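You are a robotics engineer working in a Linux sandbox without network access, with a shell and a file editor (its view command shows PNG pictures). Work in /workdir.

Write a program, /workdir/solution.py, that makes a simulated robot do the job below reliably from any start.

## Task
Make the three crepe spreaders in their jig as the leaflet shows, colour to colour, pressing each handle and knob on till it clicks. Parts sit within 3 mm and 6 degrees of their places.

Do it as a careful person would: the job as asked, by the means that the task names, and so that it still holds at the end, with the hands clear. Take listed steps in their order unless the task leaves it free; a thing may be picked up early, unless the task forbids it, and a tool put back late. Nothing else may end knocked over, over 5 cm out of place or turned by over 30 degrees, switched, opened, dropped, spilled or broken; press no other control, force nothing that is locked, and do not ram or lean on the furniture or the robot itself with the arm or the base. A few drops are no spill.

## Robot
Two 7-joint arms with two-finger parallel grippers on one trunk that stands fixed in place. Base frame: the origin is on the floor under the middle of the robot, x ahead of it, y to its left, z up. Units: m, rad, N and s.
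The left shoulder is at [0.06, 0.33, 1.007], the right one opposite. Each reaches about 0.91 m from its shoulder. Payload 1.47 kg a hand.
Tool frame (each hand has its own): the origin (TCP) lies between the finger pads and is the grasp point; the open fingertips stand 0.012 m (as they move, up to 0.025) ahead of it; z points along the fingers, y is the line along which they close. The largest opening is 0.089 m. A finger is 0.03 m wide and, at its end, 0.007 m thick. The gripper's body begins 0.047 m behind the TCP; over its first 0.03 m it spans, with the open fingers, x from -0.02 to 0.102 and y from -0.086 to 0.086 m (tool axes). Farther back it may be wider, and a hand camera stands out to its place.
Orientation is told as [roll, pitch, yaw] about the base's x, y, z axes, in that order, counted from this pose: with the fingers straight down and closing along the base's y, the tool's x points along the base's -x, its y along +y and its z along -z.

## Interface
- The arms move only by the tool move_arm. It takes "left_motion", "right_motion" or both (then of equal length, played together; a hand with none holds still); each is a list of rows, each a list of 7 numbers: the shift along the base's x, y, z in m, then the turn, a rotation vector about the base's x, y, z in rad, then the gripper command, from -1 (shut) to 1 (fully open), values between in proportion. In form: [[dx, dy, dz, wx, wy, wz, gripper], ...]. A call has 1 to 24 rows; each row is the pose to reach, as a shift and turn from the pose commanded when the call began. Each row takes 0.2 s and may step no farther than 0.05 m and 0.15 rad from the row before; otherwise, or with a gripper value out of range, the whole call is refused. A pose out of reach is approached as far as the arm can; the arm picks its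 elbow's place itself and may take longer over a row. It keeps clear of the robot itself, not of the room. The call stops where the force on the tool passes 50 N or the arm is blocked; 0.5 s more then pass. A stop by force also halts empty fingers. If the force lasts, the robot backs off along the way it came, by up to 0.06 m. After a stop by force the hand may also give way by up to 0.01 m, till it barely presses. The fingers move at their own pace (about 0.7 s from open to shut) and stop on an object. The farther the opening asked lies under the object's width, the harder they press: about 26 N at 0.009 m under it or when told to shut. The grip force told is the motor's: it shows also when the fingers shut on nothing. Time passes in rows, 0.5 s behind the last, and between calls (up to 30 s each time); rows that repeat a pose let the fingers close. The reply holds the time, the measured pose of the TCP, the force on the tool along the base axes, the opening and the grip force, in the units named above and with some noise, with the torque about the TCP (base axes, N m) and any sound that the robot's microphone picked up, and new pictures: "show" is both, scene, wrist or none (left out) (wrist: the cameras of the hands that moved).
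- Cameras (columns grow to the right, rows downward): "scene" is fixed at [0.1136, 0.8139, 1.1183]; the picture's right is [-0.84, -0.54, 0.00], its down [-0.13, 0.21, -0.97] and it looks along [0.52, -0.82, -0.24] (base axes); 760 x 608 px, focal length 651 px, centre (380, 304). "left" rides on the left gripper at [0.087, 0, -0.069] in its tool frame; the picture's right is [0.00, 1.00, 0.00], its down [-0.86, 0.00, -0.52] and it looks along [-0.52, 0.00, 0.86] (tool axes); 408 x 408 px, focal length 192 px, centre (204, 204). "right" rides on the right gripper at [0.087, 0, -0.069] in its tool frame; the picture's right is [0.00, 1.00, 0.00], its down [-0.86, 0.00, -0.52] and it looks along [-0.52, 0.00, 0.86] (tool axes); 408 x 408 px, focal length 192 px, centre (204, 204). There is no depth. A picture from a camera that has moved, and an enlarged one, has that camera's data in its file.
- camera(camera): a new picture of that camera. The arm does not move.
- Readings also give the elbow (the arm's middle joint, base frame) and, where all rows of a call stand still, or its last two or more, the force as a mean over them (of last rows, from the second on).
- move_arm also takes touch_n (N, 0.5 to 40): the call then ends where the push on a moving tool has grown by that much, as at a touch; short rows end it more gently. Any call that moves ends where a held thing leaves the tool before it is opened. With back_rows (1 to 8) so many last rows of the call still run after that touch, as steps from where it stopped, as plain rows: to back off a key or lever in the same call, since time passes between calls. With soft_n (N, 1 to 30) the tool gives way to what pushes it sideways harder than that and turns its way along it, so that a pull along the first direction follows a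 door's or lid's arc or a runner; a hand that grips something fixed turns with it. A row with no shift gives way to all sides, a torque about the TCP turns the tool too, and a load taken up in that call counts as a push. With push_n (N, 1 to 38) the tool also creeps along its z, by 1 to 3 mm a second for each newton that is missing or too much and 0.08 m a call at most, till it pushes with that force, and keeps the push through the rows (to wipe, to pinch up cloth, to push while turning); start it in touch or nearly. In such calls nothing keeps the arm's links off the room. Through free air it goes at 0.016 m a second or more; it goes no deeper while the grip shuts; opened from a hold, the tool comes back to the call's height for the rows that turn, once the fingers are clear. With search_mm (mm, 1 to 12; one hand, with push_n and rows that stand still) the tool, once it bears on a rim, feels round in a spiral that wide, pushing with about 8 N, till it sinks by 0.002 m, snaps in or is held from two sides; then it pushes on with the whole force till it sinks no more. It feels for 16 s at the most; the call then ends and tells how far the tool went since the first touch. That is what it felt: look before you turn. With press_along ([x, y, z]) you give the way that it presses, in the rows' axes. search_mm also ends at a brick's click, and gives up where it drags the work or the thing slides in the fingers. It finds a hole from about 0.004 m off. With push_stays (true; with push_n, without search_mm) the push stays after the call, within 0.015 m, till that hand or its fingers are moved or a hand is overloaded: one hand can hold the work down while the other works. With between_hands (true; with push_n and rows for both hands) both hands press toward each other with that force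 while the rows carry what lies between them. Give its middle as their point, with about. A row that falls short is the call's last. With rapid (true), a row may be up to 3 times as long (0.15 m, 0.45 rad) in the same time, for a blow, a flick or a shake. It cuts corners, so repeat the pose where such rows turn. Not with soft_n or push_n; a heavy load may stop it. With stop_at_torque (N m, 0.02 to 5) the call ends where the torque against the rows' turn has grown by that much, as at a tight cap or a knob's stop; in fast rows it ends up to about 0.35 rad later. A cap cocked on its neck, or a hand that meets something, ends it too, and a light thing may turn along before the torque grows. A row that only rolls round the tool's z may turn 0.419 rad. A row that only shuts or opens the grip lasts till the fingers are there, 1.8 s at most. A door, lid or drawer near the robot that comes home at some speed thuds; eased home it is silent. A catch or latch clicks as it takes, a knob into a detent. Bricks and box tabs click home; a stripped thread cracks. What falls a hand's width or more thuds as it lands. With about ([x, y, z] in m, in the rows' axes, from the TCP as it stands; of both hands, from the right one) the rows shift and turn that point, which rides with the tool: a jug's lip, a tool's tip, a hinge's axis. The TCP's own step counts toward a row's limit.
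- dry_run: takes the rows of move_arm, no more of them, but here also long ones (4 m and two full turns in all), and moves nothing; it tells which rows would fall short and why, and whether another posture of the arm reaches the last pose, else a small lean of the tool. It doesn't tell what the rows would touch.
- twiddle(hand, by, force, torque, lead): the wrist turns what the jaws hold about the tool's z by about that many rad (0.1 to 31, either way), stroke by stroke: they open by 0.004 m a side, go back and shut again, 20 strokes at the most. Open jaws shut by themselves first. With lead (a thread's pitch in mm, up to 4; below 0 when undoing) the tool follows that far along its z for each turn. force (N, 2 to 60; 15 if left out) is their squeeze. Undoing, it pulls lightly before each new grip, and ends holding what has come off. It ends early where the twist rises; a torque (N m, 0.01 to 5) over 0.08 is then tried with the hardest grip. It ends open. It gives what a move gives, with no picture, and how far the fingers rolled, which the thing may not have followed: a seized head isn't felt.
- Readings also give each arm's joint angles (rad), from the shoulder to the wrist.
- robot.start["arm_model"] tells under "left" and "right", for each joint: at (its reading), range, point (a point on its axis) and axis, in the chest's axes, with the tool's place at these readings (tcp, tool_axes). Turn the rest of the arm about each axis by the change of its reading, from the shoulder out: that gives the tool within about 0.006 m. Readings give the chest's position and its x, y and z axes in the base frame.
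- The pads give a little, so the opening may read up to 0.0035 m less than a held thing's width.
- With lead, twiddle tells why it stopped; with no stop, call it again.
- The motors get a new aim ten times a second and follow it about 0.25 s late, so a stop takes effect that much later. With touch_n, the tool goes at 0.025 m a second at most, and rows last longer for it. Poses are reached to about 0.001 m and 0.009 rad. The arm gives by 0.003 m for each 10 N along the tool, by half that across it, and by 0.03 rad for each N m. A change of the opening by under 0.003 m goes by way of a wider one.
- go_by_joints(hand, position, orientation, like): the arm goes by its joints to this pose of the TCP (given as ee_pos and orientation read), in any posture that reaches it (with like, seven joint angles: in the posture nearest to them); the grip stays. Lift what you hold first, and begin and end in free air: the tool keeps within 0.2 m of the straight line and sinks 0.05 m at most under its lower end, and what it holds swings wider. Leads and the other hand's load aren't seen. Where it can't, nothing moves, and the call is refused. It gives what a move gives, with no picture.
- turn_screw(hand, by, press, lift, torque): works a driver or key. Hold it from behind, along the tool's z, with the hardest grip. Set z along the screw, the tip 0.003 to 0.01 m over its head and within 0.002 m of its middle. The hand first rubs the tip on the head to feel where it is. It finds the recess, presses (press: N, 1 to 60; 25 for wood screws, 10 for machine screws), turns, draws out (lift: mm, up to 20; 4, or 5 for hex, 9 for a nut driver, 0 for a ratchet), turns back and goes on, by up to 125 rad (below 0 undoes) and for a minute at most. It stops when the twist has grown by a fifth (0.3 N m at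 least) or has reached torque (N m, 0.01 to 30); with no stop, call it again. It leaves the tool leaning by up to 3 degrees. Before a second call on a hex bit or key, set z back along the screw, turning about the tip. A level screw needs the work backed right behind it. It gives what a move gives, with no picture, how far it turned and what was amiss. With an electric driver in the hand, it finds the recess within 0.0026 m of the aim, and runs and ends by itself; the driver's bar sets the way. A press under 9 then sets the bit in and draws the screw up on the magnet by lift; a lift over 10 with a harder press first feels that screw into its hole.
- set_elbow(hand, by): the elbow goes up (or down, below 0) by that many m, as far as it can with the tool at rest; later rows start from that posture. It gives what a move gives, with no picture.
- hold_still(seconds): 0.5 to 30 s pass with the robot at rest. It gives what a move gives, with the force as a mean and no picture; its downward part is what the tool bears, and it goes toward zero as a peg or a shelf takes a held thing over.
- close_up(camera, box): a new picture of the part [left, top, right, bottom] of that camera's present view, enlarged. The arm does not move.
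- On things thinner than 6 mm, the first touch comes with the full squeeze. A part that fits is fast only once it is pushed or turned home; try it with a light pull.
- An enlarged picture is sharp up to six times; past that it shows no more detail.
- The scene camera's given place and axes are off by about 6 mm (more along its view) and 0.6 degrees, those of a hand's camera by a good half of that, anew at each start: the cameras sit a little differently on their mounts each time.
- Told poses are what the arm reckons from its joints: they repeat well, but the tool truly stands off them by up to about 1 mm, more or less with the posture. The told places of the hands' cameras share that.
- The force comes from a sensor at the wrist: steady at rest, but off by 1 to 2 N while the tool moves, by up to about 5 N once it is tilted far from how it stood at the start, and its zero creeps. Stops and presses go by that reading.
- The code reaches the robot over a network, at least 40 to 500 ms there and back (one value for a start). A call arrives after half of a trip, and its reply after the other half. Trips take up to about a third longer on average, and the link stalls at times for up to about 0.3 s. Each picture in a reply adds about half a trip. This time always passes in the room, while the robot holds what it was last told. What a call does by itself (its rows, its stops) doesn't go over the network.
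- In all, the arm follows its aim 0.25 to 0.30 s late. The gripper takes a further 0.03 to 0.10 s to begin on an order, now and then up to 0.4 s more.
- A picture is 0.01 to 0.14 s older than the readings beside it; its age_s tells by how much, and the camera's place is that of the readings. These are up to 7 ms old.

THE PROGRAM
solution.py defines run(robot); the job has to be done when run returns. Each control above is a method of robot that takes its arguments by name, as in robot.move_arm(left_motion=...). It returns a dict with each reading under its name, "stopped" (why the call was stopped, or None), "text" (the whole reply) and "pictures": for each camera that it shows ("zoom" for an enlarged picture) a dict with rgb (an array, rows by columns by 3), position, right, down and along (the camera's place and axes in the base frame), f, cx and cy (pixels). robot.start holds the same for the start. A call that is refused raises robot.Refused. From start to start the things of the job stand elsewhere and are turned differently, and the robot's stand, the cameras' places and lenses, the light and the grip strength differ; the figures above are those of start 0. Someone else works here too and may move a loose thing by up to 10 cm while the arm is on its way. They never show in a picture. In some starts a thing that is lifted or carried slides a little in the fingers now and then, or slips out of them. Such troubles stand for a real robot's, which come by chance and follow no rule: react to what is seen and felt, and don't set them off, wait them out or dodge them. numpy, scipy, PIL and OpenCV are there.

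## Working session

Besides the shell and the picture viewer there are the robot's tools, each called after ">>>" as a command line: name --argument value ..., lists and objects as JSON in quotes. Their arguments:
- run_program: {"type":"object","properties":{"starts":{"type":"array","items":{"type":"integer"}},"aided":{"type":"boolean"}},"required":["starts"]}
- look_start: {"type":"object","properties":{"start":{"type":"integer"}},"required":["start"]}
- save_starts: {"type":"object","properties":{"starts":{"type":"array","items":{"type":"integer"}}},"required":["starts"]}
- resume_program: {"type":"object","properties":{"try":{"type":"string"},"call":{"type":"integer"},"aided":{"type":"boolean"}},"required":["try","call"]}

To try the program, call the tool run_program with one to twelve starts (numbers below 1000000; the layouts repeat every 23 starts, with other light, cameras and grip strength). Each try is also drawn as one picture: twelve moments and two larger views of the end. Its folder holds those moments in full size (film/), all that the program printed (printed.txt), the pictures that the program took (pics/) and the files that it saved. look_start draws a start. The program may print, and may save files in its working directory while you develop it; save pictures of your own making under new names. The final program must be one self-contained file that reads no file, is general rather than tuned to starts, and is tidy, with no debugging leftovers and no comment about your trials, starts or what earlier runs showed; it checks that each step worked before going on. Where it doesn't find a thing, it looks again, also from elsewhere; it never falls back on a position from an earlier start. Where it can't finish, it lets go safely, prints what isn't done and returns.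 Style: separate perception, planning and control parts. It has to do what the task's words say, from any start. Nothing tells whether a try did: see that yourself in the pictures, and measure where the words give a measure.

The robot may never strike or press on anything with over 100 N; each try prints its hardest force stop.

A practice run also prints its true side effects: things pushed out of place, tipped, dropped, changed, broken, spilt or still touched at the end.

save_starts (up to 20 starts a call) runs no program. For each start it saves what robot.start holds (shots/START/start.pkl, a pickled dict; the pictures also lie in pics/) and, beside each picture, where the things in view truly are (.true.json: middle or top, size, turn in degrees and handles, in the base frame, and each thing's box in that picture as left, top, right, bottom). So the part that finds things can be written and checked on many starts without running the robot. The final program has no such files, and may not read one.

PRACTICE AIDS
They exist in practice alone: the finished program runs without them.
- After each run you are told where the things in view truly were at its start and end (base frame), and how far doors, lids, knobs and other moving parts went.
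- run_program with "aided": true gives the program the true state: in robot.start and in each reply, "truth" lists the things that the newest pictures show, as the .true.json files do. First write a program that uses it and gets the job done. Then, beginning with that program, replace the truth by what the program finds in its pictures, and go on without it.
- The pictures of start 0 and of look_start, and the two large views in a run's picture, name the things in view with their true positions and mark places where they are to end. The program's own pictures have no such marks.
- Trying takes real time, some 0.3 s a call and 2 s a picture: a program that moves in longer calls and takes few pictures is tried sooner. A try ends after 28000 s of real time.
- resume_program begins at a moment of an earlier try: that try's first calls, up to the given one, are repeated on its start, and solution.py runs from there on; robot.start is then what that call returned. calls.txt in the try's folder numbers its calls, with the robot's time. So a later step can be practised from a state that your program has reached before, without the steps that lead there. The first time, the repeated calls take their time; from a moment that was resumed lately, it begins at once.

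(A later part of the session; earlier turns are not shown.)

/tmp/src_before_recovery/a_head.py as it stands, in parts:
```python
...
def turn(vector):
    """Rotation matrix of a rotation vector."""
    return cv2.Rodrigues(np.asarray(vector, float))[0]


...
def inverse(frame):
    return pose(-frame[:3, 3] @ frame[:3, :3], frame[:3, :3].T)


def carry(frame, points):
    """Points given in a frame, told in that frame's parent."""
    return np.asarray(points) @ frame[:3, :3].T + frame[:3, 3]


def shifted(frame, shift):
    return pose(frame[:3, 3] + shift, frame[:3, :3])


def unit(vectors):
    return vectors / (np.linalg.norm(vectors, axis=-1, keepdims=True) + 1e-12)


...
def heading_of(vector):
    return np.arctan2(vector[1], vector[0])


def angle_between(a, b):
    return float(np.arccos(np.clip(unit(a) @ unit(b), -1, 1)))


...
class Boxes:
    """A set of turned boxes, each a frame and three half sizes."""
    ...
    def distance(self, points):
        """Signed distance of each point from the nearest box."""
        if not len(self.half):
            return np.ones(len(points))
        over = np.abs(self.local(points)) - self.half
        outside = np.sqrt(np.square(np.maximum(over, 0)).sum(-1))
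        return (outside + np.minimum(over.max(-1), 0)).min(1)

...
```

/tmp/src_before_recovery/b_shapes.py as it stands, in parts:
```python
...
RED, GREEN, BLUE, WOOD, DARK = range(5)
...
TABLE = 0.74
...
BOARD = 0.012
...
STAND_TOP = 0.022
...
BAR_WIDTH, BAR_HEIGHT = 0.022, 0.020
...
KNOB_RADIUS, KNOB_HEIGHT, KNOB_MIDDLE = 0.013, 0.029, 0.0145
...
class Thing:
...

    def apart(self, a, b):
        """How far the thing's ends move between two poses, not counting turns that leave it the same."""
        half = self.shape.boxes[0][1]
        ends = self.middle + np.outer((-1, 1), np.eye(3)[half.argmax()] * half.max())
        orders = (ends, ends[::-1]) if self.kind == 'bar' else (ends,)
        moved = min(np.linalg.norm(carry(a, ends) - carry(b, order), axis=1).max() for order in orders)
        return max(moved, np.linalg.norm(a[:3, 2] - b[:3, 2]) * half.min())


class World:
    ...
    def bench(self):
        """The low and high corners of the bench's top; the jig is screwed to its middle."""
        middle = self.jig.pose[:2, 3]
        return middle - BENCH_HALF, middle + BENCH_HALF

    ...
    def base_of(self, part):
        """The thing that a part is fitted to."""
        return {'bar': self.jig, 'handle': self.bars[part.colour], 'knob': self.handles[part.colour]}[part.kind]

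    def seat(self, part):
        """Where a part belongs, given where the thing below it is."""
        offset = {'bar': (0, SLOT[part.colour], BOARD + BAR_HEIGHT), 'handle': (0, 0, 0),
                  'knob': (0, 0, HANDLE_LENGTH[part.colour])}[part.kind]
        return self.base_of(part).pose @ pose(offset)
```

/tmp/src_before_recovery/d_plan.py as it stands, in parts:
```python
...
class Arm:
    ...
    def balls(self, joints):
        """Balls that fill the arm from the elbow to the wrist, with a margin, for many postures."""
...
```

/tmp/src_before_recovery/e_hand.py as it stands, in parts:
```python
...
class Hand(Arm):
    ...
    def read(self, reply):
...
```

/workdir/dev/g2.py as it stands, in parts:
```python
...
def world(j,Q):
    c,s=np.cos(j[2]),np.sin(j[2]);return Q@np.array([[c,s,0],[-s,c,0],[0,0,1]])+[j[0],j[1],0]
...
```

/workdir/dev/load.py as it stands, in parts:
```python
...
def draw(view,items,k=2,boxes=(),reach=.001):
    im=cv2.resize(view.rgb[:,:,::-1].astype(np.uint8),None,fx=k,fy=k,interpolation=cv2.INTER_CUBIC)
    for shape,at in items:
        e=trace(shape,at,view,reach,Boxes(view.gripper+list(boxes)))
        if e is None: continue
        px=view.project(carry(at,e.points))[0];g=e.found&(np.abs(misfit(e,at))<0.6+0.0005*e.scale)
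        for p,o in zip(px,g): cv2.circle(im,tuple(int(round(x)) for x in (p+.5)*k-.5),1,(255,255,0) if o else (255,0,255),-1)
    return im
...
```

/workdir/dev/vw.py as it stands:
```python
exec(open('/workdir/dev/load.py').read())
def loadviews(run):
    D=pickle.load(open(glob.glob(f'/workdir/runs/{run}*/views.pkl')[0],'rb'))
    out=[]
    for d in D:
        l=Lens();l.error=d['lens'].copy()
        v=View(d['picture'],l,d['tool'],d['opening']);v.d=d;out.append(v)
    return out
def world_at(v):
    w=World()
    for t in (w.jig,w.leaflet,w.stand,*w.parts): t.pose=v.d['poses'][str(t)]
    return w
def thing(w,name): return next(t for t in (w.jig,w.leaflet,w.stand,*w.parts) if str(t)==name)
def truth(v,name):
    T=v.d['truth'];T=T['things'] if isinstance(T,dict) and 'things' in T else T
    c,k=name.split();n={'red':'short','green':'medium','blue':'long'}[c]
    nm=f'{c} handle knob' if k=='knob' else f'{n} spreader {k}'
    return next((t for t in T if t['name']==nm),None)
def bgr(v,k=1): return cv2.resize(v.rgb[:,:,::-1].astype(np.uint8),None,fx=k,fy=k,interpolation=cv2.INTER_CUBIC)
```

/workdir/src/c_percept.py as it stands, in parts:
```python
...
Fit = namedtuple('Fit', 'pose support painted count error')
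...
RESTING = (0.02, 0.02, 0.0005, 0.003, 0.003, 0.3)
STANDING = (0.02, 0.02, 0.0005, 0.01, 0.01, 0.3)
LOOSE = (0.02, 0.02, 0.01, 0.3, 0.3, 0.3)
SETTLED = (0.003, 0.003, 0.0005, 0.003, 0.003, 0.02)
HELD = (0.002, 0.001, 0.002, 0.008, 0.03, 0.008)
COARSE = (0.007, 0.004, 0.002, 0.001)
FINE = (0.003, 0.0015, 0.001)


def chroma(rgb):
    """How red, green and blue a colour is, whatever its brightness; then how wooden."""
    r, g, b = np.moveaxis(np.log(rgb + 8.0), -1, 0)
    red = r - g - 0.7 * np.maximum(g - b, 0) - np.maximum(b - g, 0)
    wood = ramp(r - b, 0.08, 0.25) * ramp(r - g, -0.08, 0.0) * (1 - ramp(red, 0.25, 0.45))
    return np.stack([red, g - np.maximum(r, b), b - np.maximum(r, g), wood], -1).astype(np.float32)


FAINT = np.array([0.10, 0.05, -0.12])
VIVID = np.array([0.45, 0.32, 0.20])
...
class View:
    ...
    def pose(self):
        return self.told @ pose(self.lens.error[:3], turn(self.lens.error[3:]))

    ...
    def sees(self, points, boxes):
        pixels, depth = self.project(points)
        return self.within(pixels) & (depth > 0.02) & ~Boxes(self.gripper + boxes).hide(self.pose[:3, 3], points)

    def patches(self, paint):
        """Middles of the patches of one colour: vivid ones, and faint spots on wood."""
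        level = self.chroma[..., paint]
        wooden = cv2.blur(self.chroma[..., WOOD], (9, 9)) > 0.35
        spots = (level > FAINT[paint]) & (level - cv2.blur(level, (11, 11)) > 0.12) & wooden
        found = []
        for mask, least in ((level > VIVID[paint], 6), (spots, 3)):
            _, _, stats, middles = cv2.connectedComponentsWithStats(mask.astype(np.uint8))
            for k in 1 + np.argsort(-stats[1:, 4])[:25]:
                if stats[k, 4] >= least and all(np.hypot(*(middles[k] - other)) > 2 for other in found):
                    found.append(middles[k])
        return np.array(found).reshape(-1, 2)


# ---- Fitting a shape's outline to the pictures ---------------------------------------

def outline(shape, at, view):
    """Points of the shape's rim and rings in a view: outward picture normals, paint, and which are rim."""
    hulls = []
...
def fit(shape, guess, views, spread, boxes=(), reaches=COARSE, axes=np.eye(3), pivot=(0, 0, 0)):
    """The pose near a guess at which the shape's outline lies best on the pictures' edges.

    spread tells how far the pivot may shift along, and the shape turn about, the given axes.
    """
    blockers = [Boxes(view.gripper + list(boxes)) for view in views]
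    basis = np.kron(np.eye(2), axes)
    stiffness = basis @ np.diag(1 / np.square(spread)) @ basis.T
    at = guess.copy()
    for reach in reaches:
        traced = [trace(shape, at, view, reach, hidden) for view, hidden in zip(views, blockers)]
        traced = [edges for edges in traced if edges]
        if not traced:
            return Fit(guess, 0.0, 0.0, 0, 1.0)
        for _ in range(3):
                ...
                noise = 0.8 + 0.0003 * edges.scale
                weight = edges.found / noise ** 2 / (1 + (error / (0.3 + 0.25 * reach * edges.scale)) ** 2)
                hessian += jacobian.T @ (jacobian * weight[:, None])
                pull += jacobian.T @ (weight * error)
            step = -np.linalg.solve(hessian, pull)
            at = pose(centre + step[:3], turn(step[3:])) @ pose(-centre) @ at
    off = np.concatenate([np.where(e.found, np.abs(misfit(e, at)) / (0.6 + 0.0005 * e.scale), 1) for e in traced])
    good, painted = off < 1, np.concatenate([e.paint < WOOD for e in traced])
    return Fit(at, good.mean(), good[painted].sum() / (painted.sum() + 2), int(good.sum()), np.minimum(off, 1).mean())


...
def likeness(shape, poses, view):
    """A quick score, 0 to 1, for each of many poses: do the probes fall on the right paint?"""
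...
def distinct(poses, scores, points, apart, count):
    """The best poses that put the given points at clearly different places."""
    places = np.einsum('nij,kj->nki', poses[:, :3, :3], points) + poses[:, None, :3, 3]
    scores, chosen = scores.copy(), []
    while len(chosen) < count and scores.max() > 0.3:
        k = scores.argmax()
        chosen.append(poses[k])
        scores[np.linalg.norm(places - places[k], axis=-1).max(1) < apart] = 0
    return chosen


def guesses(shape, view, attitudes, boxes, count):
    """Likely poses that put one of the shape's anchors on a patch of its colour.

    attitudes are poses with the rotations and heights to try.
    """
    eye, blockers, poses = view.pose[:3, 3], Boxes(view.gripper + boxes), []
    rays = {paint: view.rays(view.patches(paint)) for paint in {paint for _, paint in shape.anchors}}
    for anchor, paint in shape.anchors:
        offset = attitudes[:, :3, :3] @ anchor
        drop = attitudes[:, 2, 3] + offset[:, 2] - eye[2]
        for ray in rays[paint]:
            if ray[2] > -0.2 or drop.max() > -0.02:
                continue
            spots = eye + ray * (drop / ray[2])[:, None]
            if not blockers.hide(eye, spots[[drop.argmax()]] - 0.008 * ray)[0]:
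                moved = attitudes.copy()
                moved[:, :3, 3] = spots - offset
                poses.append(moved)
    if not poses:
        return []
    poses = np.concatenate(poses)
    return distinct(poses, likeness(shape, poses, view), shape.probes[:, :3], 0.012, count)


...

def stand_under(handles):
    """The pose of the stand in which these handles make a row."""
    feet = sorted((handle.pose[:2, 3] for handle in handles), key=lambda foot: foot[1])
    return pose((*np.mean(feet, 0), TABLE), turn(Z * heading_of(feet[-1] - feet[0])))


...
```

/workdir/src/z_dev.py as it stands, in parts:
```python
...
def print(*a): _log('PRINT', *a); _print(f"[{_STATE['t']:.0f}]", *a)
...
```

View /tmp/sh.png

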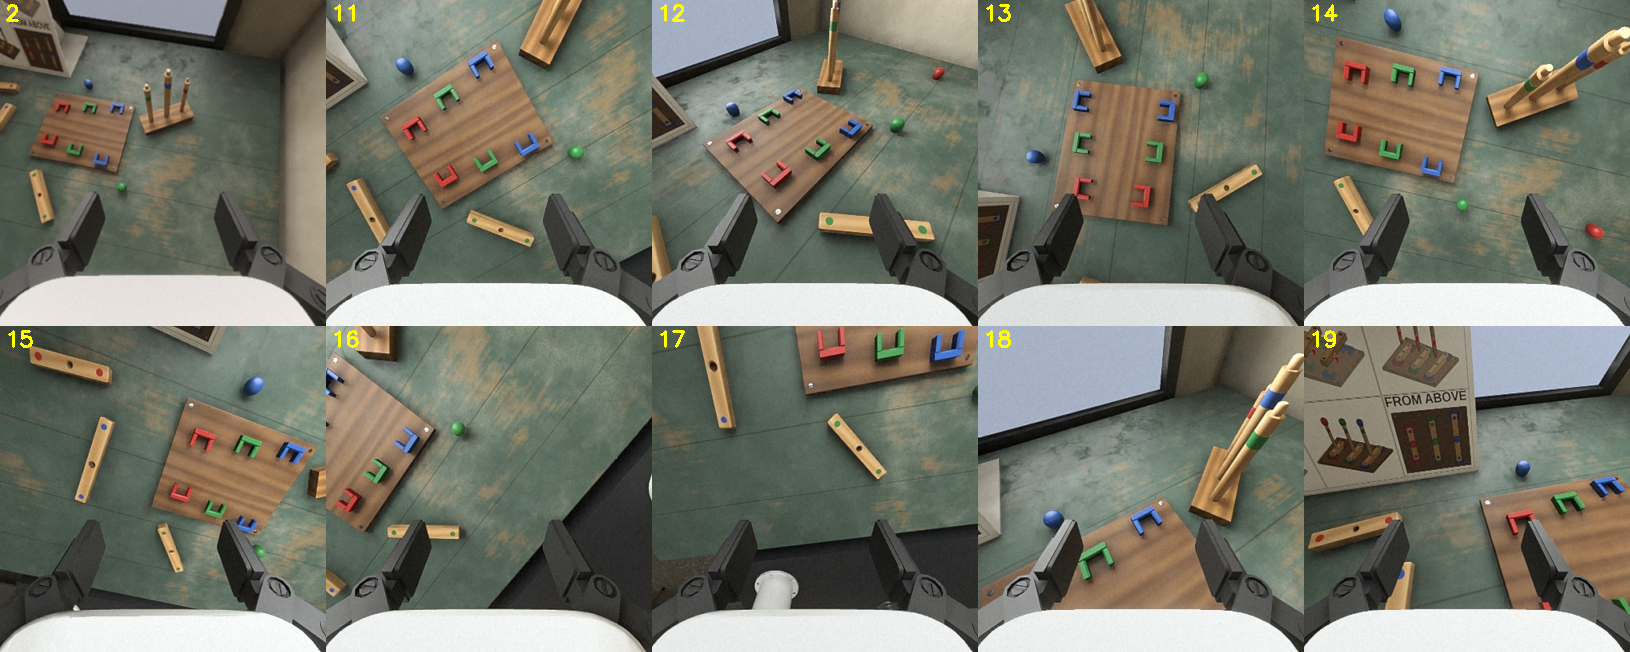

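```bash
cd /workdir; cat dev/held.py; python3 - <<'E'
p='src/c_percept.py';s=open(p).read()
a=s.index("    def patches(self, paint):");b=s.index("# ---- Fitting a shape's outline")
s=s[:a]+'''    def patches(self, paint):
        """Middles of the patches of one colour: vivid ones, their thickest places, and faint spots on wood."""
        level = self.chroma[..., paint]
        wooden = cv2.blur(self.chroma[..., WOOD], (9, 9)) > 0.35
        spots = (level > FAINT[paint]) & (level - cv2.blur(level, (11, 11)) > 0.12) & wooden
        vivid = (level > VIVID[paint]).astype(np.uint8)
        depth = cv2.distanceTransform(cv2.morphologyEx(vivid, cv2.MORPH_CLOSE, np.ones((3, 3))), cv2.DIST_L2, 5)
        thickest = (depth > 4) & (depth >= cv2.dilate(depth, np.ones((11, 11))))
        found = []
        for mask, least in ((vivid, 6), (thickest, 1), (spots, 3)):
            _, _, stats, middles = cv2.connectedComponentsWithStats(mask.astype(np.uint8))
            for k in 1 + np.argsort(-stats[1:, 4])[:25]:
                if stats[k, 4] >= least and all(np.hypot(*(middles[k] - other)) > 2 for other in found):
                    found.append(middles[k])
        return np.array(found).reshape(-1, 2)


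'''+s[b:]
s=s.replace("""    return Fit(at, good.mean(), good[painted].sum() / (painted.sum() + 2), int(good.sum()), np.minimum(off, 1).mean())
""","""    paint_found = (good[painted].sum() + 2 * (good.mean() - 0.15)) / (painted.sum() + 2)
    return Fit(at, good.mean(), paint_found, int(good.sum()), np.minimum(off, 1).mean())
""")
s=s.replace('''    spread tells how far the pivot may shift along, and the shape turn about, the given axes.
''','''    spread tells how far the pivot may shift along, and the shape turn about, the given axes.
    The fit tells the share of the outline and of its painted stretches that was found, in how
    many points, and a mean error from 0 to 1.
''')
a=s.index("def guesses(shape");b=s.index("def stand_under")
s=s[:a]+'''def on_patches(shape, view, attitudes):
    """Poses that put one of the shape's anchors on a patch of its colour.

    attitudes are poses with the rotations and heights to try.
    """
    eye, poses = view.pose[:3, 3], [attitudes[:0]]
    rays = {paint: view.rays(view.patches(paint)) for paint in {paint for _, paint in shape.anchors}}
    for anchor, paint in shape.anchors:
        offset = attitudes[:, :3, :3] @ anchor
        drop = attitudes[:, 2, 3] + offset[:, 2] - eye[2]
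        for ray in rays[paint][rays[paint][:, 2] < -0.2]:
            moved = attitudes.copy()
            moved[:, :3, 3] = eye + ray * (drop / ray[2])[:, None] - offset
            poses.append(moved[drop < -0.02])
    return np.concatenate(poses)


def guesses(thing, view, poses, world, count):
    """The likeliest of many poses, leaving out those that are hidden, off the bench or inside other things."""
    scores = likeness(thing.shape, poses, view) if len(poses) else np.zeros(0)
    best = np.argsort(-scores)[:3000]
    poses, scores = poses[best], scores[best]
    if thing in world.parts and len(poses):
        middles, (low, high) = poses[:, :3, :3] @ thing.middle + poses[:, :3, 3], world.bench()
        eye, others = view.pose[:3, 3], Boxes(world.boxes(without=[thing, world.base_of(thing)]))
        scores *= ((middles[:, :2] > low) & (middles[:, :2] < high)).all(1)
        scores *= others.distance(middles) > 0.35 * thing.width
        if thing.kind == 'knob':
            scores *= view.sees(middles + KNOB_RADIUS * unit(eye - middles), world.boxes(without=[thing]))
    return distinct(poses, scores, thing.shape.probes[:, :3], 0.012, count)


def convincing(found):
    return found is not None and found.support > 0.55 and found.painted > 0.55 and found.count >= 12


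def merit(found):
    return (found.support + found.painted) * found.count / (found.count + 10)


def best_of(fits):
    return max(filter(convincing, fits), key=merit, default=None)


def search(thing, views, attitudes, spread, world, count):
    """The best fit of a thing anywhere in the views, or None."""
    boxes = world.boxes(without=[thing])
    fits = [fit(thing.shape, guess, [view], spread, boxes, pivot=thing.middle) for view in views
            for guess in guesses(thing, view, on_patches(thing.shape, view, attitudes), world, count)]
    fits = sorted(filter(convincing, fits), key=merit, reverse=True)[:4]
    if len(views) > 1:
        fits = [fit(thing.shape, found.pose, views, spread, boxes, pivot=thing.middle) for found in fits]
    return best_of(fits)


def headings(count, attitude):
    return np.array([pose(rotation=turn(Z * 2 * np.pi * k / count)) @ attitude for k in range(count)])


def find_upright(thing, views, world):
    """Find a thing the right way up, on the table or in the stand."""
    height, count, spread = {
        'jig': (0, 120, RESTING), 'bar': (BAR_HEIGHT, 180, RESTING),
        'handle': (STAND_TOP, 1, STANDING), 'knob': (0, 1, RESTING)}[thing.kind]
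    return search(thing, views, headings(count, pose(Z * (TABLE + height))), spread, world, 4)


def fallen_attitudes(part):
    """Rotations and heights in which a dropped part may lie: on the table, the board or other parts."""
    if part.kind == 'handle':
        leans = [turn(Y * (np.pi / 2 - rise)) for rise in (-0.3, -0.15, 0, 0.15, 0.3, 0.5, 0.8, 1.1, 1.35, 1.57)]
    elif part.kind == 'bar':
        leans = [turn(Y * rise) @ turn(X * roll) for rise in (-0.16, 0, 0.16) for roll in (0, -1.57, 1.57)]
    else:
        leans = [np.eye(3)]
    return np.concatenate([headings(1 if part.kind == 'knob' else 90, part.lying(lean, TABLE + height))
                           for lean, height in product(leans, (0, BOARD, 0.03))])


def find_anyhow(part, views, world):
    """Find a part however it lies, as long as its colour shows. A knob is taken for a ball."""
    attitudes = np.concatenate([fallen_attitudes(part), world.seat(part)[None]])
    return search(part, views, attitudes, LOOSE, world, 10 if part.kind == 'knob' else 6)


def find_bare_bar(bar, views, world):
    """Find a bar that shows no dots, near where it was last seen."""
    boxes, steps = world.boxes(without=[bar]), np.arange(-0.15, 0.151, 0.01)
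    attitudes = np.concatenate([headings(48, bar.lying(turn(X * np.pi), TABLE + height))[:24]
                                for height in (0, BOARD, 0.03)])
    poses = np.tile(attitudes, (len(steps) ** 2, 1, 1))
    poses[:, :2, 3] = np.repeat(bar.last_seen[:2] + list(product(steps, steps)), len(attitudes), 0)
    fits = [fit(bar.shape, guess, views[:1], LOOSE, boxes, pivot=bar.middle)
            for guess in guesses(bar, views[0], poses, world, 8)]
    found = best_of(found for found in fits if found.count > 40)
    return found and best_of(fit(bar.shape, found.pose @ roll, views, LOOSE, boxes, pivot=bar.middle)
                             for roll in bar.rolls())


def fit_turned_knob(knob, at, views, boxes):
    """The best fit of a knob about a pose, whichever way its axis points."""
    axes = [axis for axis in product((-1, 0, 1), repeat=3) if any(axis)]
    starts = [knob.turned(at, turn(Z * heading_of(axis)) @ turn(Y * angle_between(Z, np.array(axis)))) for axis in axes]
    fits = [fit(knob.shape, start, views, TUMBLED, boxes, COARSE[1:], pivot=knob.middle) for start in starts]
    return min(fits, key=lambda found: found.error)


def find_held(part, views, guess, boxes):
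    """A part between the fingers: where it is expected, or slid and pivoted between the pads."""
    tool, half = views[0].tool, part.shape.boxes[0][1]
    pad = carry(tool, 0.012 * Z)

    def fit_from(start):
        return fit(part.shape, start, views, HELD, boxes, axes=tool[:3, :3], pivot=carry(inverse(start), pad))

    unmoved = fit_from(guess)
    if part.kind == 'knob':
        turned = unmoved if unmoved.error < 0.2 else fit_turned_knob(part, unmoved.pose, views, boxes)
        return best_of([turned if turned.error < unmoved.error - 0.1 else unmoved])
    along = guess[:3, half.argmax()]
    across = np.cross(along, tool[:3, 1])
    poses = np.array([pose(pad, turn(tool[:3, 1] * angle)) @ shifted(guess, along * slide + across * aside - pad)
                      for angle, slide, aside in product(np.arange(-1.2, 1.21, 0.06),
                                                         np.arange(-1, 1.01, 0.05) * half.max(), (-0.008, 0, 0.008))])
    others = distinct(poses, likeness(part.shape, poses, views[0]), part.shape.probes[:, :3], 0.008, 3)
    others += [shifted(guess, along * slide) for slide in np.arange(-0.04, 0.021, 0.005)]
    moved = max(map(fit_from, others), key=merit)
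    return best_of([moved if merit(moved) > merit(unmoved) + 0.12 else unmoved])


def find_again(thing, views, world, spread):
    """A thing close to where it is thought to be, or None. A fitted part needn't show its colour."""
    found = fit(thing.shape, thing.pose, views, spread, world.boxes(without=[thing]), pivot=thing.middle)
    return found if convincing(found) or (thing.fitted and found.support > 0.7 and found.count >= 12) else None


'''+s[b:]
s=s.replace("    while len(chosen) < count and scores.max() > 0.3:","    while len(chosen) < count and scores.max(initial=0) > 0.3:")
s=s.replace("SETTLED = (","TUMBLED = (0.004, 0.004, 0.004, 0.4, 0.4, 0.4)\nSETTLED = (")
s=s.replace("FINE = (0.003, 0.0015, 0.001)\n","")
open(p,'w').write(s)
p='src/b_shapes.py';s=open(p).read()
s=s.replace('''    def apart(self, a, b):''','''    def turned(self, at, rotation):
        """The pose with the thing's middle where it is at another, and the given rotation."""
        return pose(carry(at, self.middle), rotation) @ pose(-self.middle)

    def lying(self, rotation, height):
        """The pose in which the thing, so turned, rests at a height with its middle over the origin."""
        frame = self.turned(pose(-self.middle), rotation)
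        lowest = (carry(frame, self.shape.balls[:, :3])[:, 2] - self.shape.balls[:, 3]).min()
        return shifted(frame, Z * (height - lowest))

    def rolls(self):
        """The quarter turns of a bar about its length."""
        return [self.turned(np.eye(4), turn(X * k * np.pi / 2)) for k in range(4)]

    def apart(self, a, b):''')
open(p,'w').write(s)
E
grep -n "FINE" src/*.py
```

```text
exec(open('/workdir/dev/vw.py').read())
for run in sys.argv[1:]:
    V=loadviews(run)
    for i,v in enumerate(V):
        if v.d['part']=='None' or v.focal>250: continue
        w=world_at(v);p=thing(w,v.d['part']);t=truth(v,v.d['part'])
        if t is None: continue
        g=v.tool@v.d['hold']
        f=find_held(p,[v],g,w.boxes([p]))
        e=lambda at:((carry(at,p.middle)-t['centre'])*1000).round(1)
        print(run,i,p,'guess',e(g),'fit',f and (e(f.pose),f.pose[:3,2].round(3),round(f.support,2),round(f.painted,2),f.count),'tilt',t['tilt'])
```

```bash
cd /workdir; python3 - <<'E'
p='src/c_percept.py';s=open(p).read()
a=s.index("        middles, (low, high) = poses");b=s.index("    return distinct(poses, scores, thing.shape.probes")
s=s[:a]+'''        middles, anchors = (poses[:, :3, :3] @ point + poses[:, :3, 3]
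                            for point in (thing.middle, thing.shape.anchors[0][0]))
        low, high = world.bench()
        scores *= ((middles[:, :2] > low) & (middles[:, :2] < high)).all(1)
        scores *= Boxes(world.boxes(without=[thing, world.base_of(thing)])).distance(middles) > 0.35 * thing.width
        scores *= view.sees(anchors + thing.width / 2 * unit(view.pose[:3, 3] - anchors), world.boxes(without=[thing]))
'''+s[b:]
open(p,'w').write(s)
E
cat > dev/fa.py <<'E'
exec(open('/workdir/dev/vw.py').read())
import re
# replays every find_anyhow of the given runs on single views
for run in sys.argv[1:]:
    V=loadviews(run);log=open(glob.glob(f'/workdir/runs/{run}*/log.txt')[0]).read()
    for name,i,old in re.findall(r'find_anyhow (\w+ \w+) v\[(\d+)[^\]]*\] (\S+)',log)[:14]:
        v=V[int(i)];w=world_at(v);p=thing(w,name);t=truth(v,name);t0=time.time()
        f=find_anyhow(p,[v],w)
        vis=t and v.sees(np.array([t['centre']])+Z*.012,w.boxes([p]))[0]
        print(run[4:],i,name,'old',old[:4],'vis',vis,f and (((carry(f.pose,p.middle)-t['centre'])*1000).round(0),round(f.support,2),f.count),round(time.time()-t0,1))
E
export OMP_NUM_THREADS=1 OPENBLAS_NUM_THREADS=1; python3 dev/fa.py 011_start32 011_start31 011_start33 011_start30 011_start34 011_start37 2>&1 | awk 'NR<8 || NR>8' | cut -c1-120
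```

```text
start32 11 red knob old None vis False None 0.1
start32 12 red knob old p=[ vis True (array([-2., 26., 10.]), np.float64(1.0), 18) 0.1
start32 13 red knob old None vis False None 0.1
start32 14 red knob old p=[ vis True (array([-1., -2., -2.]), np.float64(1.0), 21) 0.1
start32 15 red knob old None vis False None 0.1
start32 16 red knob old None vis False None 0.1
start32 17 red knob old None vis False None 0.0
start32 19 red knob old p=[1 vis False None 0.1
start32 20 red knob old p=[ vis True (array([0., 9., 8.]), np.float64(1.0), 22) 0.0
start32 21 red knob old p=[ vis True (array([ 0., -1., -4.]), np.float64(1.0), 21) 0.0
start32 61 red knob old None vis False None 0.1
start32 62 red knob old None vis True (array([ 3., -2.,  4.]), np.float64(0.63), 12) 0.1
start32 63 red knob old None vis True (array([-0., -3., -1.]), np.float64(0.79), 15) 0.1
start31 58 blue knob old p=[0 vis True (array([-3.,  4., 22.]), np.float64(0.81), 17) 0.1
start31 59 blue knob old p=[0 vis True (array([ 5.,  3., 29.]), np.float64(0.78), 21) 0.1
start31 60 blue knob old p=[0 vis True (array([-2.,  0., 26.]), np.float64(0.76), 16) 0.1
start31 61 blue knob old p=[0 vis True (array([-12.,  12.,  15.]), np.float64(1.0), 28) 0.1
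start31 62 blue knob old p=[0 vis True (array([-2.,  1.,  8.]), np.float64(0.85), 17) 0.1
start31 63 blue knob old p=[0 vis True (array([-4.,  3.,  2.]), np.float64(0.96), 25) 0.1
start31 64 blue knob old p=[0 vis True (array([-2.,  1., 24.]), np.float64(0.7), 14) 0.1
start31 65 blue knob old p=[0 vis True (array([-5.,  5.,  3.]), np.float64(1.0), 26) 0.1
start31 66 blue knob old p=[0 vis True (array([-2.,  1., 24.]), np.float64(0.75), 15) 0.2
start31 67 blue knob old p=[0 vis True (array([-5.,  3.,  3.]), np.float64(0.96), 23) 0.2
start31 68 blue knob old p=[0 vis True (array([-2.,  1.,  9.]), np.float64(0.8), 16) 0.2
start31 69 blue knob old p=[0 vis True (array([-5.,  4.,  4.]), np.float64(1.0), 26) 0.1
start31 70 blue knob old p=[0 vis True (array([-2.,  1., 25.]), np.float64(0.9), 18) 0.2
start31 71 blue knob old p=[0 vis True (array([-13.,  13.,  16.]), np.float64(1.0), 27) 0.1
start33 13 red bar old p=[0 vis True (array([ 0.,  1., -0.]), np.float64(1.0), 133) 1.1
start33 14 red bar old p=[0 vis True (array([ 0.,  1., -1.]), np.float64(0.92), 138) 1.1
start33 56 green knob old p=[ vis True (array([ 1.,  2., -2.]), np.float64(0.78), 14) 0.1
start33 57 green knob old p=[ vis True (array([ 0.,  1., -1.]), np.float64(0.96), 23) 0.1
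start33 58 green knob old p=[ vis True (array([-6.,  1., 28.]), np.float64(0.85), 17) 0.1
start33 59 green knob old p=[ vis True (array([0., 1., 1.]), np.float64(1.0), 24) 0.1
start33 68 green knob old None vis True None 0.1
start33 69 green knob old p=[ vis True (array([11.,  4., 11.]), np.float64(0.84), 16) 0.2
start33 70 green knob old p=[ vis True (array([ 0.,  2., 16.]), np.float64(0.88), 22) 0.1
start33 89 green knob old p=[0 vis True (array([0., 0., 2.]), np.float64(0.83), 15) 0.1
start33 90 green knob old p=[0 vis True (array([-8.,  6.,  6.]), np.float64(0.65), 17) 0.2
start33 91 green knob old p=[0 vis True (array([ 0., -0.,  4.]), np.float64(0.89), 16) 0.2
start33 92 green knob old p=[0 vis True (array([-4.,  3.,  3.]), np.float64(0.71), 17) 0.2
start33 93 green knob old p=[0 vis True (array([-1.,  0., 21.]), np.float64(0.84), 16) 0.1
start30 25 blue bar old p=[0 vis True (array([ 1.,  1., -4.]), np.float64(0.94), 150) 1.0
start30 26 blue bar old p=[0 vis True (array([ 1., -0.,  0.]), np.float64(0.98), 110) 1.0
start34 29 red handle old p=[0 vis True (array([ 0.,  1., -2.]), np.float64(0.87), 104) 1.1
start34 30 red handle old p=[0 vis True (array([-1.,  1., -2.]), np.float64(0.94), 127) 1.2
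start34 48 blue handle old None vis True None 1.2
start34 49 blue handle old p=[ vis True (array([-1., -1., -4.]), np.float64(0.76), 74) 1.0
start34 50 blue handle old p=[ vis True (array([-1.,  2., -2.]), np.float64(0.86), 89) 1.3
start34 58 red knob old p=[ vis True (array([2., 2., 9.]), np.float64(1.0), 18) 0.1
start34 59 red knob old p=[ vis True (array([-5.,  3.,  8.]), np.float64(1.0), 26) 0.1
start37 19 green bar old p=[0 vis True (array([-0.,  1., -1.]), np.float64(0.88), 136) 0.8
start37 20 green bar old p=[0 vis True (array([-1., -1., -2.]), np.float64(0.98), 162) 0.6
```

```bash
cd /workdir; sed -i 's/^TUMBLED = .*/TUMBLED = (0.01, 0.01, 0.01, 0.4, 0.4, 0.4)/' src/c_percept.py; export OMP_NUM_THREADS=1 OPENBLAS_NUM_THREADS=1; (python3 dev/held.py 011_start34 011_start27 > /tmp/h1.txt &  python3 dev/held.py 011_start33 011_start31 > /tmp/h2.txt; wait); grep -h handle /tmp/h1.txt | sed 's/array(//g; s/np.float64//g; s/  */ /g' | cut -c5-170; grep -h knob /tmp/h2.txt | sed 's/array(//g; s/np.float64//g; s/  */ /g' | cut -c5-170 | head -24
```

```text
start34 27 red handle guess [-0.4 -0.2 -0.1] fit ([-0.9, 0.7, -0.4]), [0.013, 0.007, 1. ]), (0.86), (0.81), 82) tilt 0
start34 28 red handle guess [17.9 6.5 35. ] fit None tilt 13
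start34 32 red handle guess [ 1.2 -0.3 -0.8] fit ([ 0.7, 0.4, -0.9]), [ 0.925, 0.381, -0.001]), (0.97), (0.95), 66) tilt 90
start34 33 red handle guess [0.7 0.3 1. ] fit ([-0.1, 0.1, 1.2]), [0.003, 0.002, 1. ]), (0.92), (0.95), 65) tilt 0
start34 35 red handle guess [-0.6 0.4 0.8] fit ([-1. , 0.7, 0.2]), [ 0.023, -0.008, 1. ]), (0.91), (0.95), 64) tilt 0
start34 38 green handle guess [-0.8 -0.1 -0.6] fit ([-1.1, 0. , -0.9]), [-0.005, -0.01 , 1. ]), (0.94), (0.9), 108) tilt 1
start34 39 green handle guess [-1.1 0.2 0.7] fit ([-0.7, 0.5, -0.5]), [0.003, 0.005, 1. ]), (0.83), (0.75), 92) tilt 0
start34 41 green handle guess [-0.1 0.1 -0.6] fit ([-0.5, 0.5, -1.2]), [ 0.006, -0.007, 1. ]), (0.86), (0.78), 95) tilt 0
start34 44 blue handle guess [-1.4 0.4 0.3] fit ([-0.7, 1.2, -0.3]), [0.002, 0.003, 1. ]), (0.87), (0.9), 167) tilt 0
start34 45 blue handle guess [-0.5 0.7 -0.1] fit ([-0.1, 0.9, 0.2]), [0.001, 0.002, 1. ]), (0.85), (0.93), 163) tilt 0
start34 47 blue handle guess [10.2 1.7 4.9] fit ([-0.2, 1.3, -0.4]), [ 0.018, -0.004, 1. ]), (0.87), (0.76), 149) tilt 1
start34 52 blue handle guess [0.1 0.2 0.1] fit ([-0.4, 1.5, -0.5]), [-0.003, 0.002, 1. ]), (0.81), (0.93), 154) tilt 0
start34 53 blue handle guess [-0.4 2. -0.9] fit ([-0.7, 1.6, -0.6]), [ 0.002, -0.004, 1. ]), (0.89), (0.88), 173) tilt 1
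start34 55 blue handle guess [-0.4 1.7 -0. ] fit ([-0.7, 1.6, -0.1]), [0.017, 0.003, 1. ]), (0.92), (0.95), 180) tilt 1
start27 35 red handle guess [ 2.9 2.3 -1.2] fit ([ 1. , -0.5, -0.4]), [-0.002, 0.007, 1. ]), (0.89), (0.87), 90) tilt 0
start27 36 red handle guess [-0.1 -1.2 -1.4] fit ([ 0.8, -0.9, -1.2]), [0.003, 0.001, 1. ]), (0.91), (0.9), 94) tilt 0
start27 38 red handle guess [ 0.7 -0.4 -0.9] fit ([ 0.3, -0.8, -1.3]), [0.01 , 0.003, 1. ]), (0.88), (0.87), 89) tilt 0
start27 41 green handle guess [ 2. -0.5 0. ] fit ([ 0.8, -1.3, 0.3]), [0.003, 0. , 1. ]), (0.85), (0.84), 99) tilt 0
start27 42 green handle guess [ 0.9 -1.1 -0.7] fit ([ 1.2, -1.1, -1.2]), [ 0.004, -0.004, 1. ]), (0.85), (0.82), 97) tilt 0
start27 44 green handle guess [ 1.6 -1.7 -0.5] fit ([ 1.5, -1.4, -0.3]), [ 0.003, -0.001, 1. ]), (0.88), (0.79), 101) tilt 0
start27 47 blue handle guess [ 0.4 1.5 -0.4] fit ([ 0.8, -0.1, -1.1]), [0.006, 0. , 1. ]), (0.96), (0.92), 170) tilt 0
start27 48 blue handle guess [ 0.8 -0.1 -1.3] fit ([ 0.8, -0.3, -1.5]), [0.008, 0.006, 1. ]), (0.9), (0.9), 158) tilt 0
start27 50 blue handle guess [ 0.4 -1.1 -1.1] fit ([ 0.2, -1.3, -1.2]), [0.002, 0.003, 1. ]), (0.9), (0.88), 159) tilt 0
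start33 49 red knob guess [0.9 0. 0.3] fit ([ 0.6, 1.2, -0.6]), [0.002, 0.005, 1. ]), (0.98), (0.97), 40) tilt 0
start33 50 red knob guess [ 0.4 1. -0.6] fit ([ 0.5, 1. , -1.8]), [-0.006, -0.003, 1. ]), (1.0), (0.99), 41) tilt 1
start33 52 red knob guess [ 0.6 1.2 -0.8] fit ([ 0.2, 1.2, -1.4]), [-0.005, -0.002, 1. ]), (0.98), (0.97), 40) tilt 1
start33 55 green knob guess [ 1.3 -0.4 -0.6] fit ([ 0.9, 1.1, -1.6]), [ 0.001, -0. , 1. ]), (0.85), (0.85), 35) tilt 0
start33 61 green knob guess [ 1.6 -0.1 -1.3] fit ([ 0.9, 1.9, -1.7]), [ 0.003, 0.263, -0.965]), (0.95), (0.95), 41) tilt 164
start33 63 blue knob guess [-0.9 0.4 -0.3] fit ([-0.5, 0.8, -0.9]), [ 0.001, -0.004, 1. ]), (1.0), (0.99), 37) tilt 0
start33 64 blue knob guess [0.2 0.8 0.3] fit ([ 0.2, 0.7, -1.3]), [ 0.005, -0.004, 1. ]), (1.0), (0.99), 37) tilt 0
start33 66 blue knob guess [ 0.4 1.1 -0.6] fit ([ 0.5, 0.8, -1.4]), [ 0.003, -0.004, 1. ]), (0.95), (0.94), 35) tilt 0
start33 72 green knob guess [-8.3 -1.2 6. ] fit ([-1.4, 0.8, 0.2]), [-0.976, -0.161, 0.145]), (0.97), (0.96), 35) tilt 85
start33 73 green knob guess [-1.1 -2.1 10.1] fit ([ 0.5, 2.2, -1.4]), [ 0.208, 0.694, -0.69 ]), (1.0), (0.99), 41) tilt 52
start33 75 green knob guess [-0.2 -2.1 10.3] fit ([0.6, 0.4, 4.8]), [ 0.178, 0.669, -0.721]), (1.0), (0.99), 41) tilt 53
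start33 76 green knob guess [ 0.7 -2.6 11.8] fit ([0.6, 0.3, 4.5]), [ 0.242, 0.648, -0.722]), (1.0), (0.99), 38) tilt 53
start33 77 green knob guess [-0.3 -2.9 12.3] fit ([-0.3, 0.1, -1.6]), [-0.231, -0.804, 0.548]), (1.0), (0.99), 36) tilt 53
start33 79 green knob guess [ 0.7 -2.6 12.9] fit ([ 0.4, -0.2, 2.9]), [-0.193, -0.719, 0.668]), (1.0), (0.99), 40) tilt 53
start33 80 green knob guess [ 0.9 -3.8 11.9] fit ([0.3, 0.1, 1.9]), [-0.158, -0.783, 0.602]), (0.97), (0.97), 38) tilt 60
start33 81 green knob guess [ 0.1 -2.6 12.1] fit ([ 0. , -0.2, 1.2]), [-0.2 , -0.682, 0.704]), (1.0), (0.99), 39) tilt 53
start33 83 green knob guess [ 0.2 -2.6 12.8] fit ([0.2, 0.9, 2. ]), [ 0.184, 0.714, -0.676]), (1.0), (0.99), 40) tilt 53
start33 84 green knob guess [ 0.6 -2.6 10.2] fit ([0.7, 1.1, 3.5]), [ 0.174, 0.673, -0.719]), (1.0), (0.99), 42) tilt 53
start33 85 green knob guess [-4.8 2.4 6.8] fit ([-0.1, 1. , -1.9]), [ 0.093, 0.153, -0.984]), (0.9), (0.9), 37) tilt 12
start33 87 green knob guess [-4.9 2.5 6.4] fit ([-0.1, 1.4, -2.4]), [ 0.076, 0.165, -0.983]), (0.98), (0.97), 40) tilt 12
start33 88 green knob guess [-4.5 1.7 5.7] fit ([-1.1, 0.3, 0.7]), [-0.087, -0.129, 0.988]), (0.88), (0.87), 35) tilt 11
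start31 45 red knob guess [-0.6 -0.5 -0.9] fit ([-0.2, -1.3, -2.7]), [-0.002, 0.003, 1. ]), (1.0), (0.99), 42) tilt 0
start31 46 red knob guess [ 0.4 -0.8 -1.4] fit ([-0.6, -0.5, -1.7]), [-0.003, 0.005, 1. ]), (1.0), (0.99), 39) tilt 0
start31 48 red knob guess [-0.6 -1. -1.1] fit ([-0.4, -1. , -1.4]), [-0.002, -0.006, 1. ]), (0.95), (0.94), 37) tilt 1
```

```bash
cd /workdir; grep -h "find_again.*handle v\[[0-9]*, [0-9]*\]" runs/011_*/log.txt | awk '$1=="[" {print}' | grep -v "v\[1, 2\]" | sed 's/  */ /g' | awk '{print ($0 ~ /None/) ? "None" : "ok"}' | sort | uniq -c; cat > /tmp/b1.py <<'E'
exec(open('/workdir/dev/vw.py').read())
ims=[]
for run in ('011_start32','011_start26','011_start24','011_start29','011_start30'):
    V=loadviews(run);n=0
    for i,v in enumerate(V):
        if v.focal>250 and 'knob' in v.d['part'] and n<3:
            n+=1;w=world_at(v);h=w.base_of(thing(w,v.d['part']));h.fitted=True
            f=fit(h.shape,h.pose,[V[i-1],v],SETTLED,w.boxes([h]),pivot=h.middle)
            im=draw(v,[(h.shape,f.pose)],330/v.rgb.shape[0],w.boxes([h]));cv2.putText(im,f'{run[9:]} {i} {f.support:.2f} {f.painted:.2f}',(5,20),0,.6,(0,255,255),2);ims.append(cv2.resize(im,(330,330)))
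while len(ims)%5: ims.append(ims[0]*0)
cv2.imwrite('/tmp/sh.png',np.vstack([np.hstack(ims[i:i+5]) for i in range(0,len(ims),5)]))
E
python3 /tmp/b1.py
```

```text
     10 None
     28 ok
```

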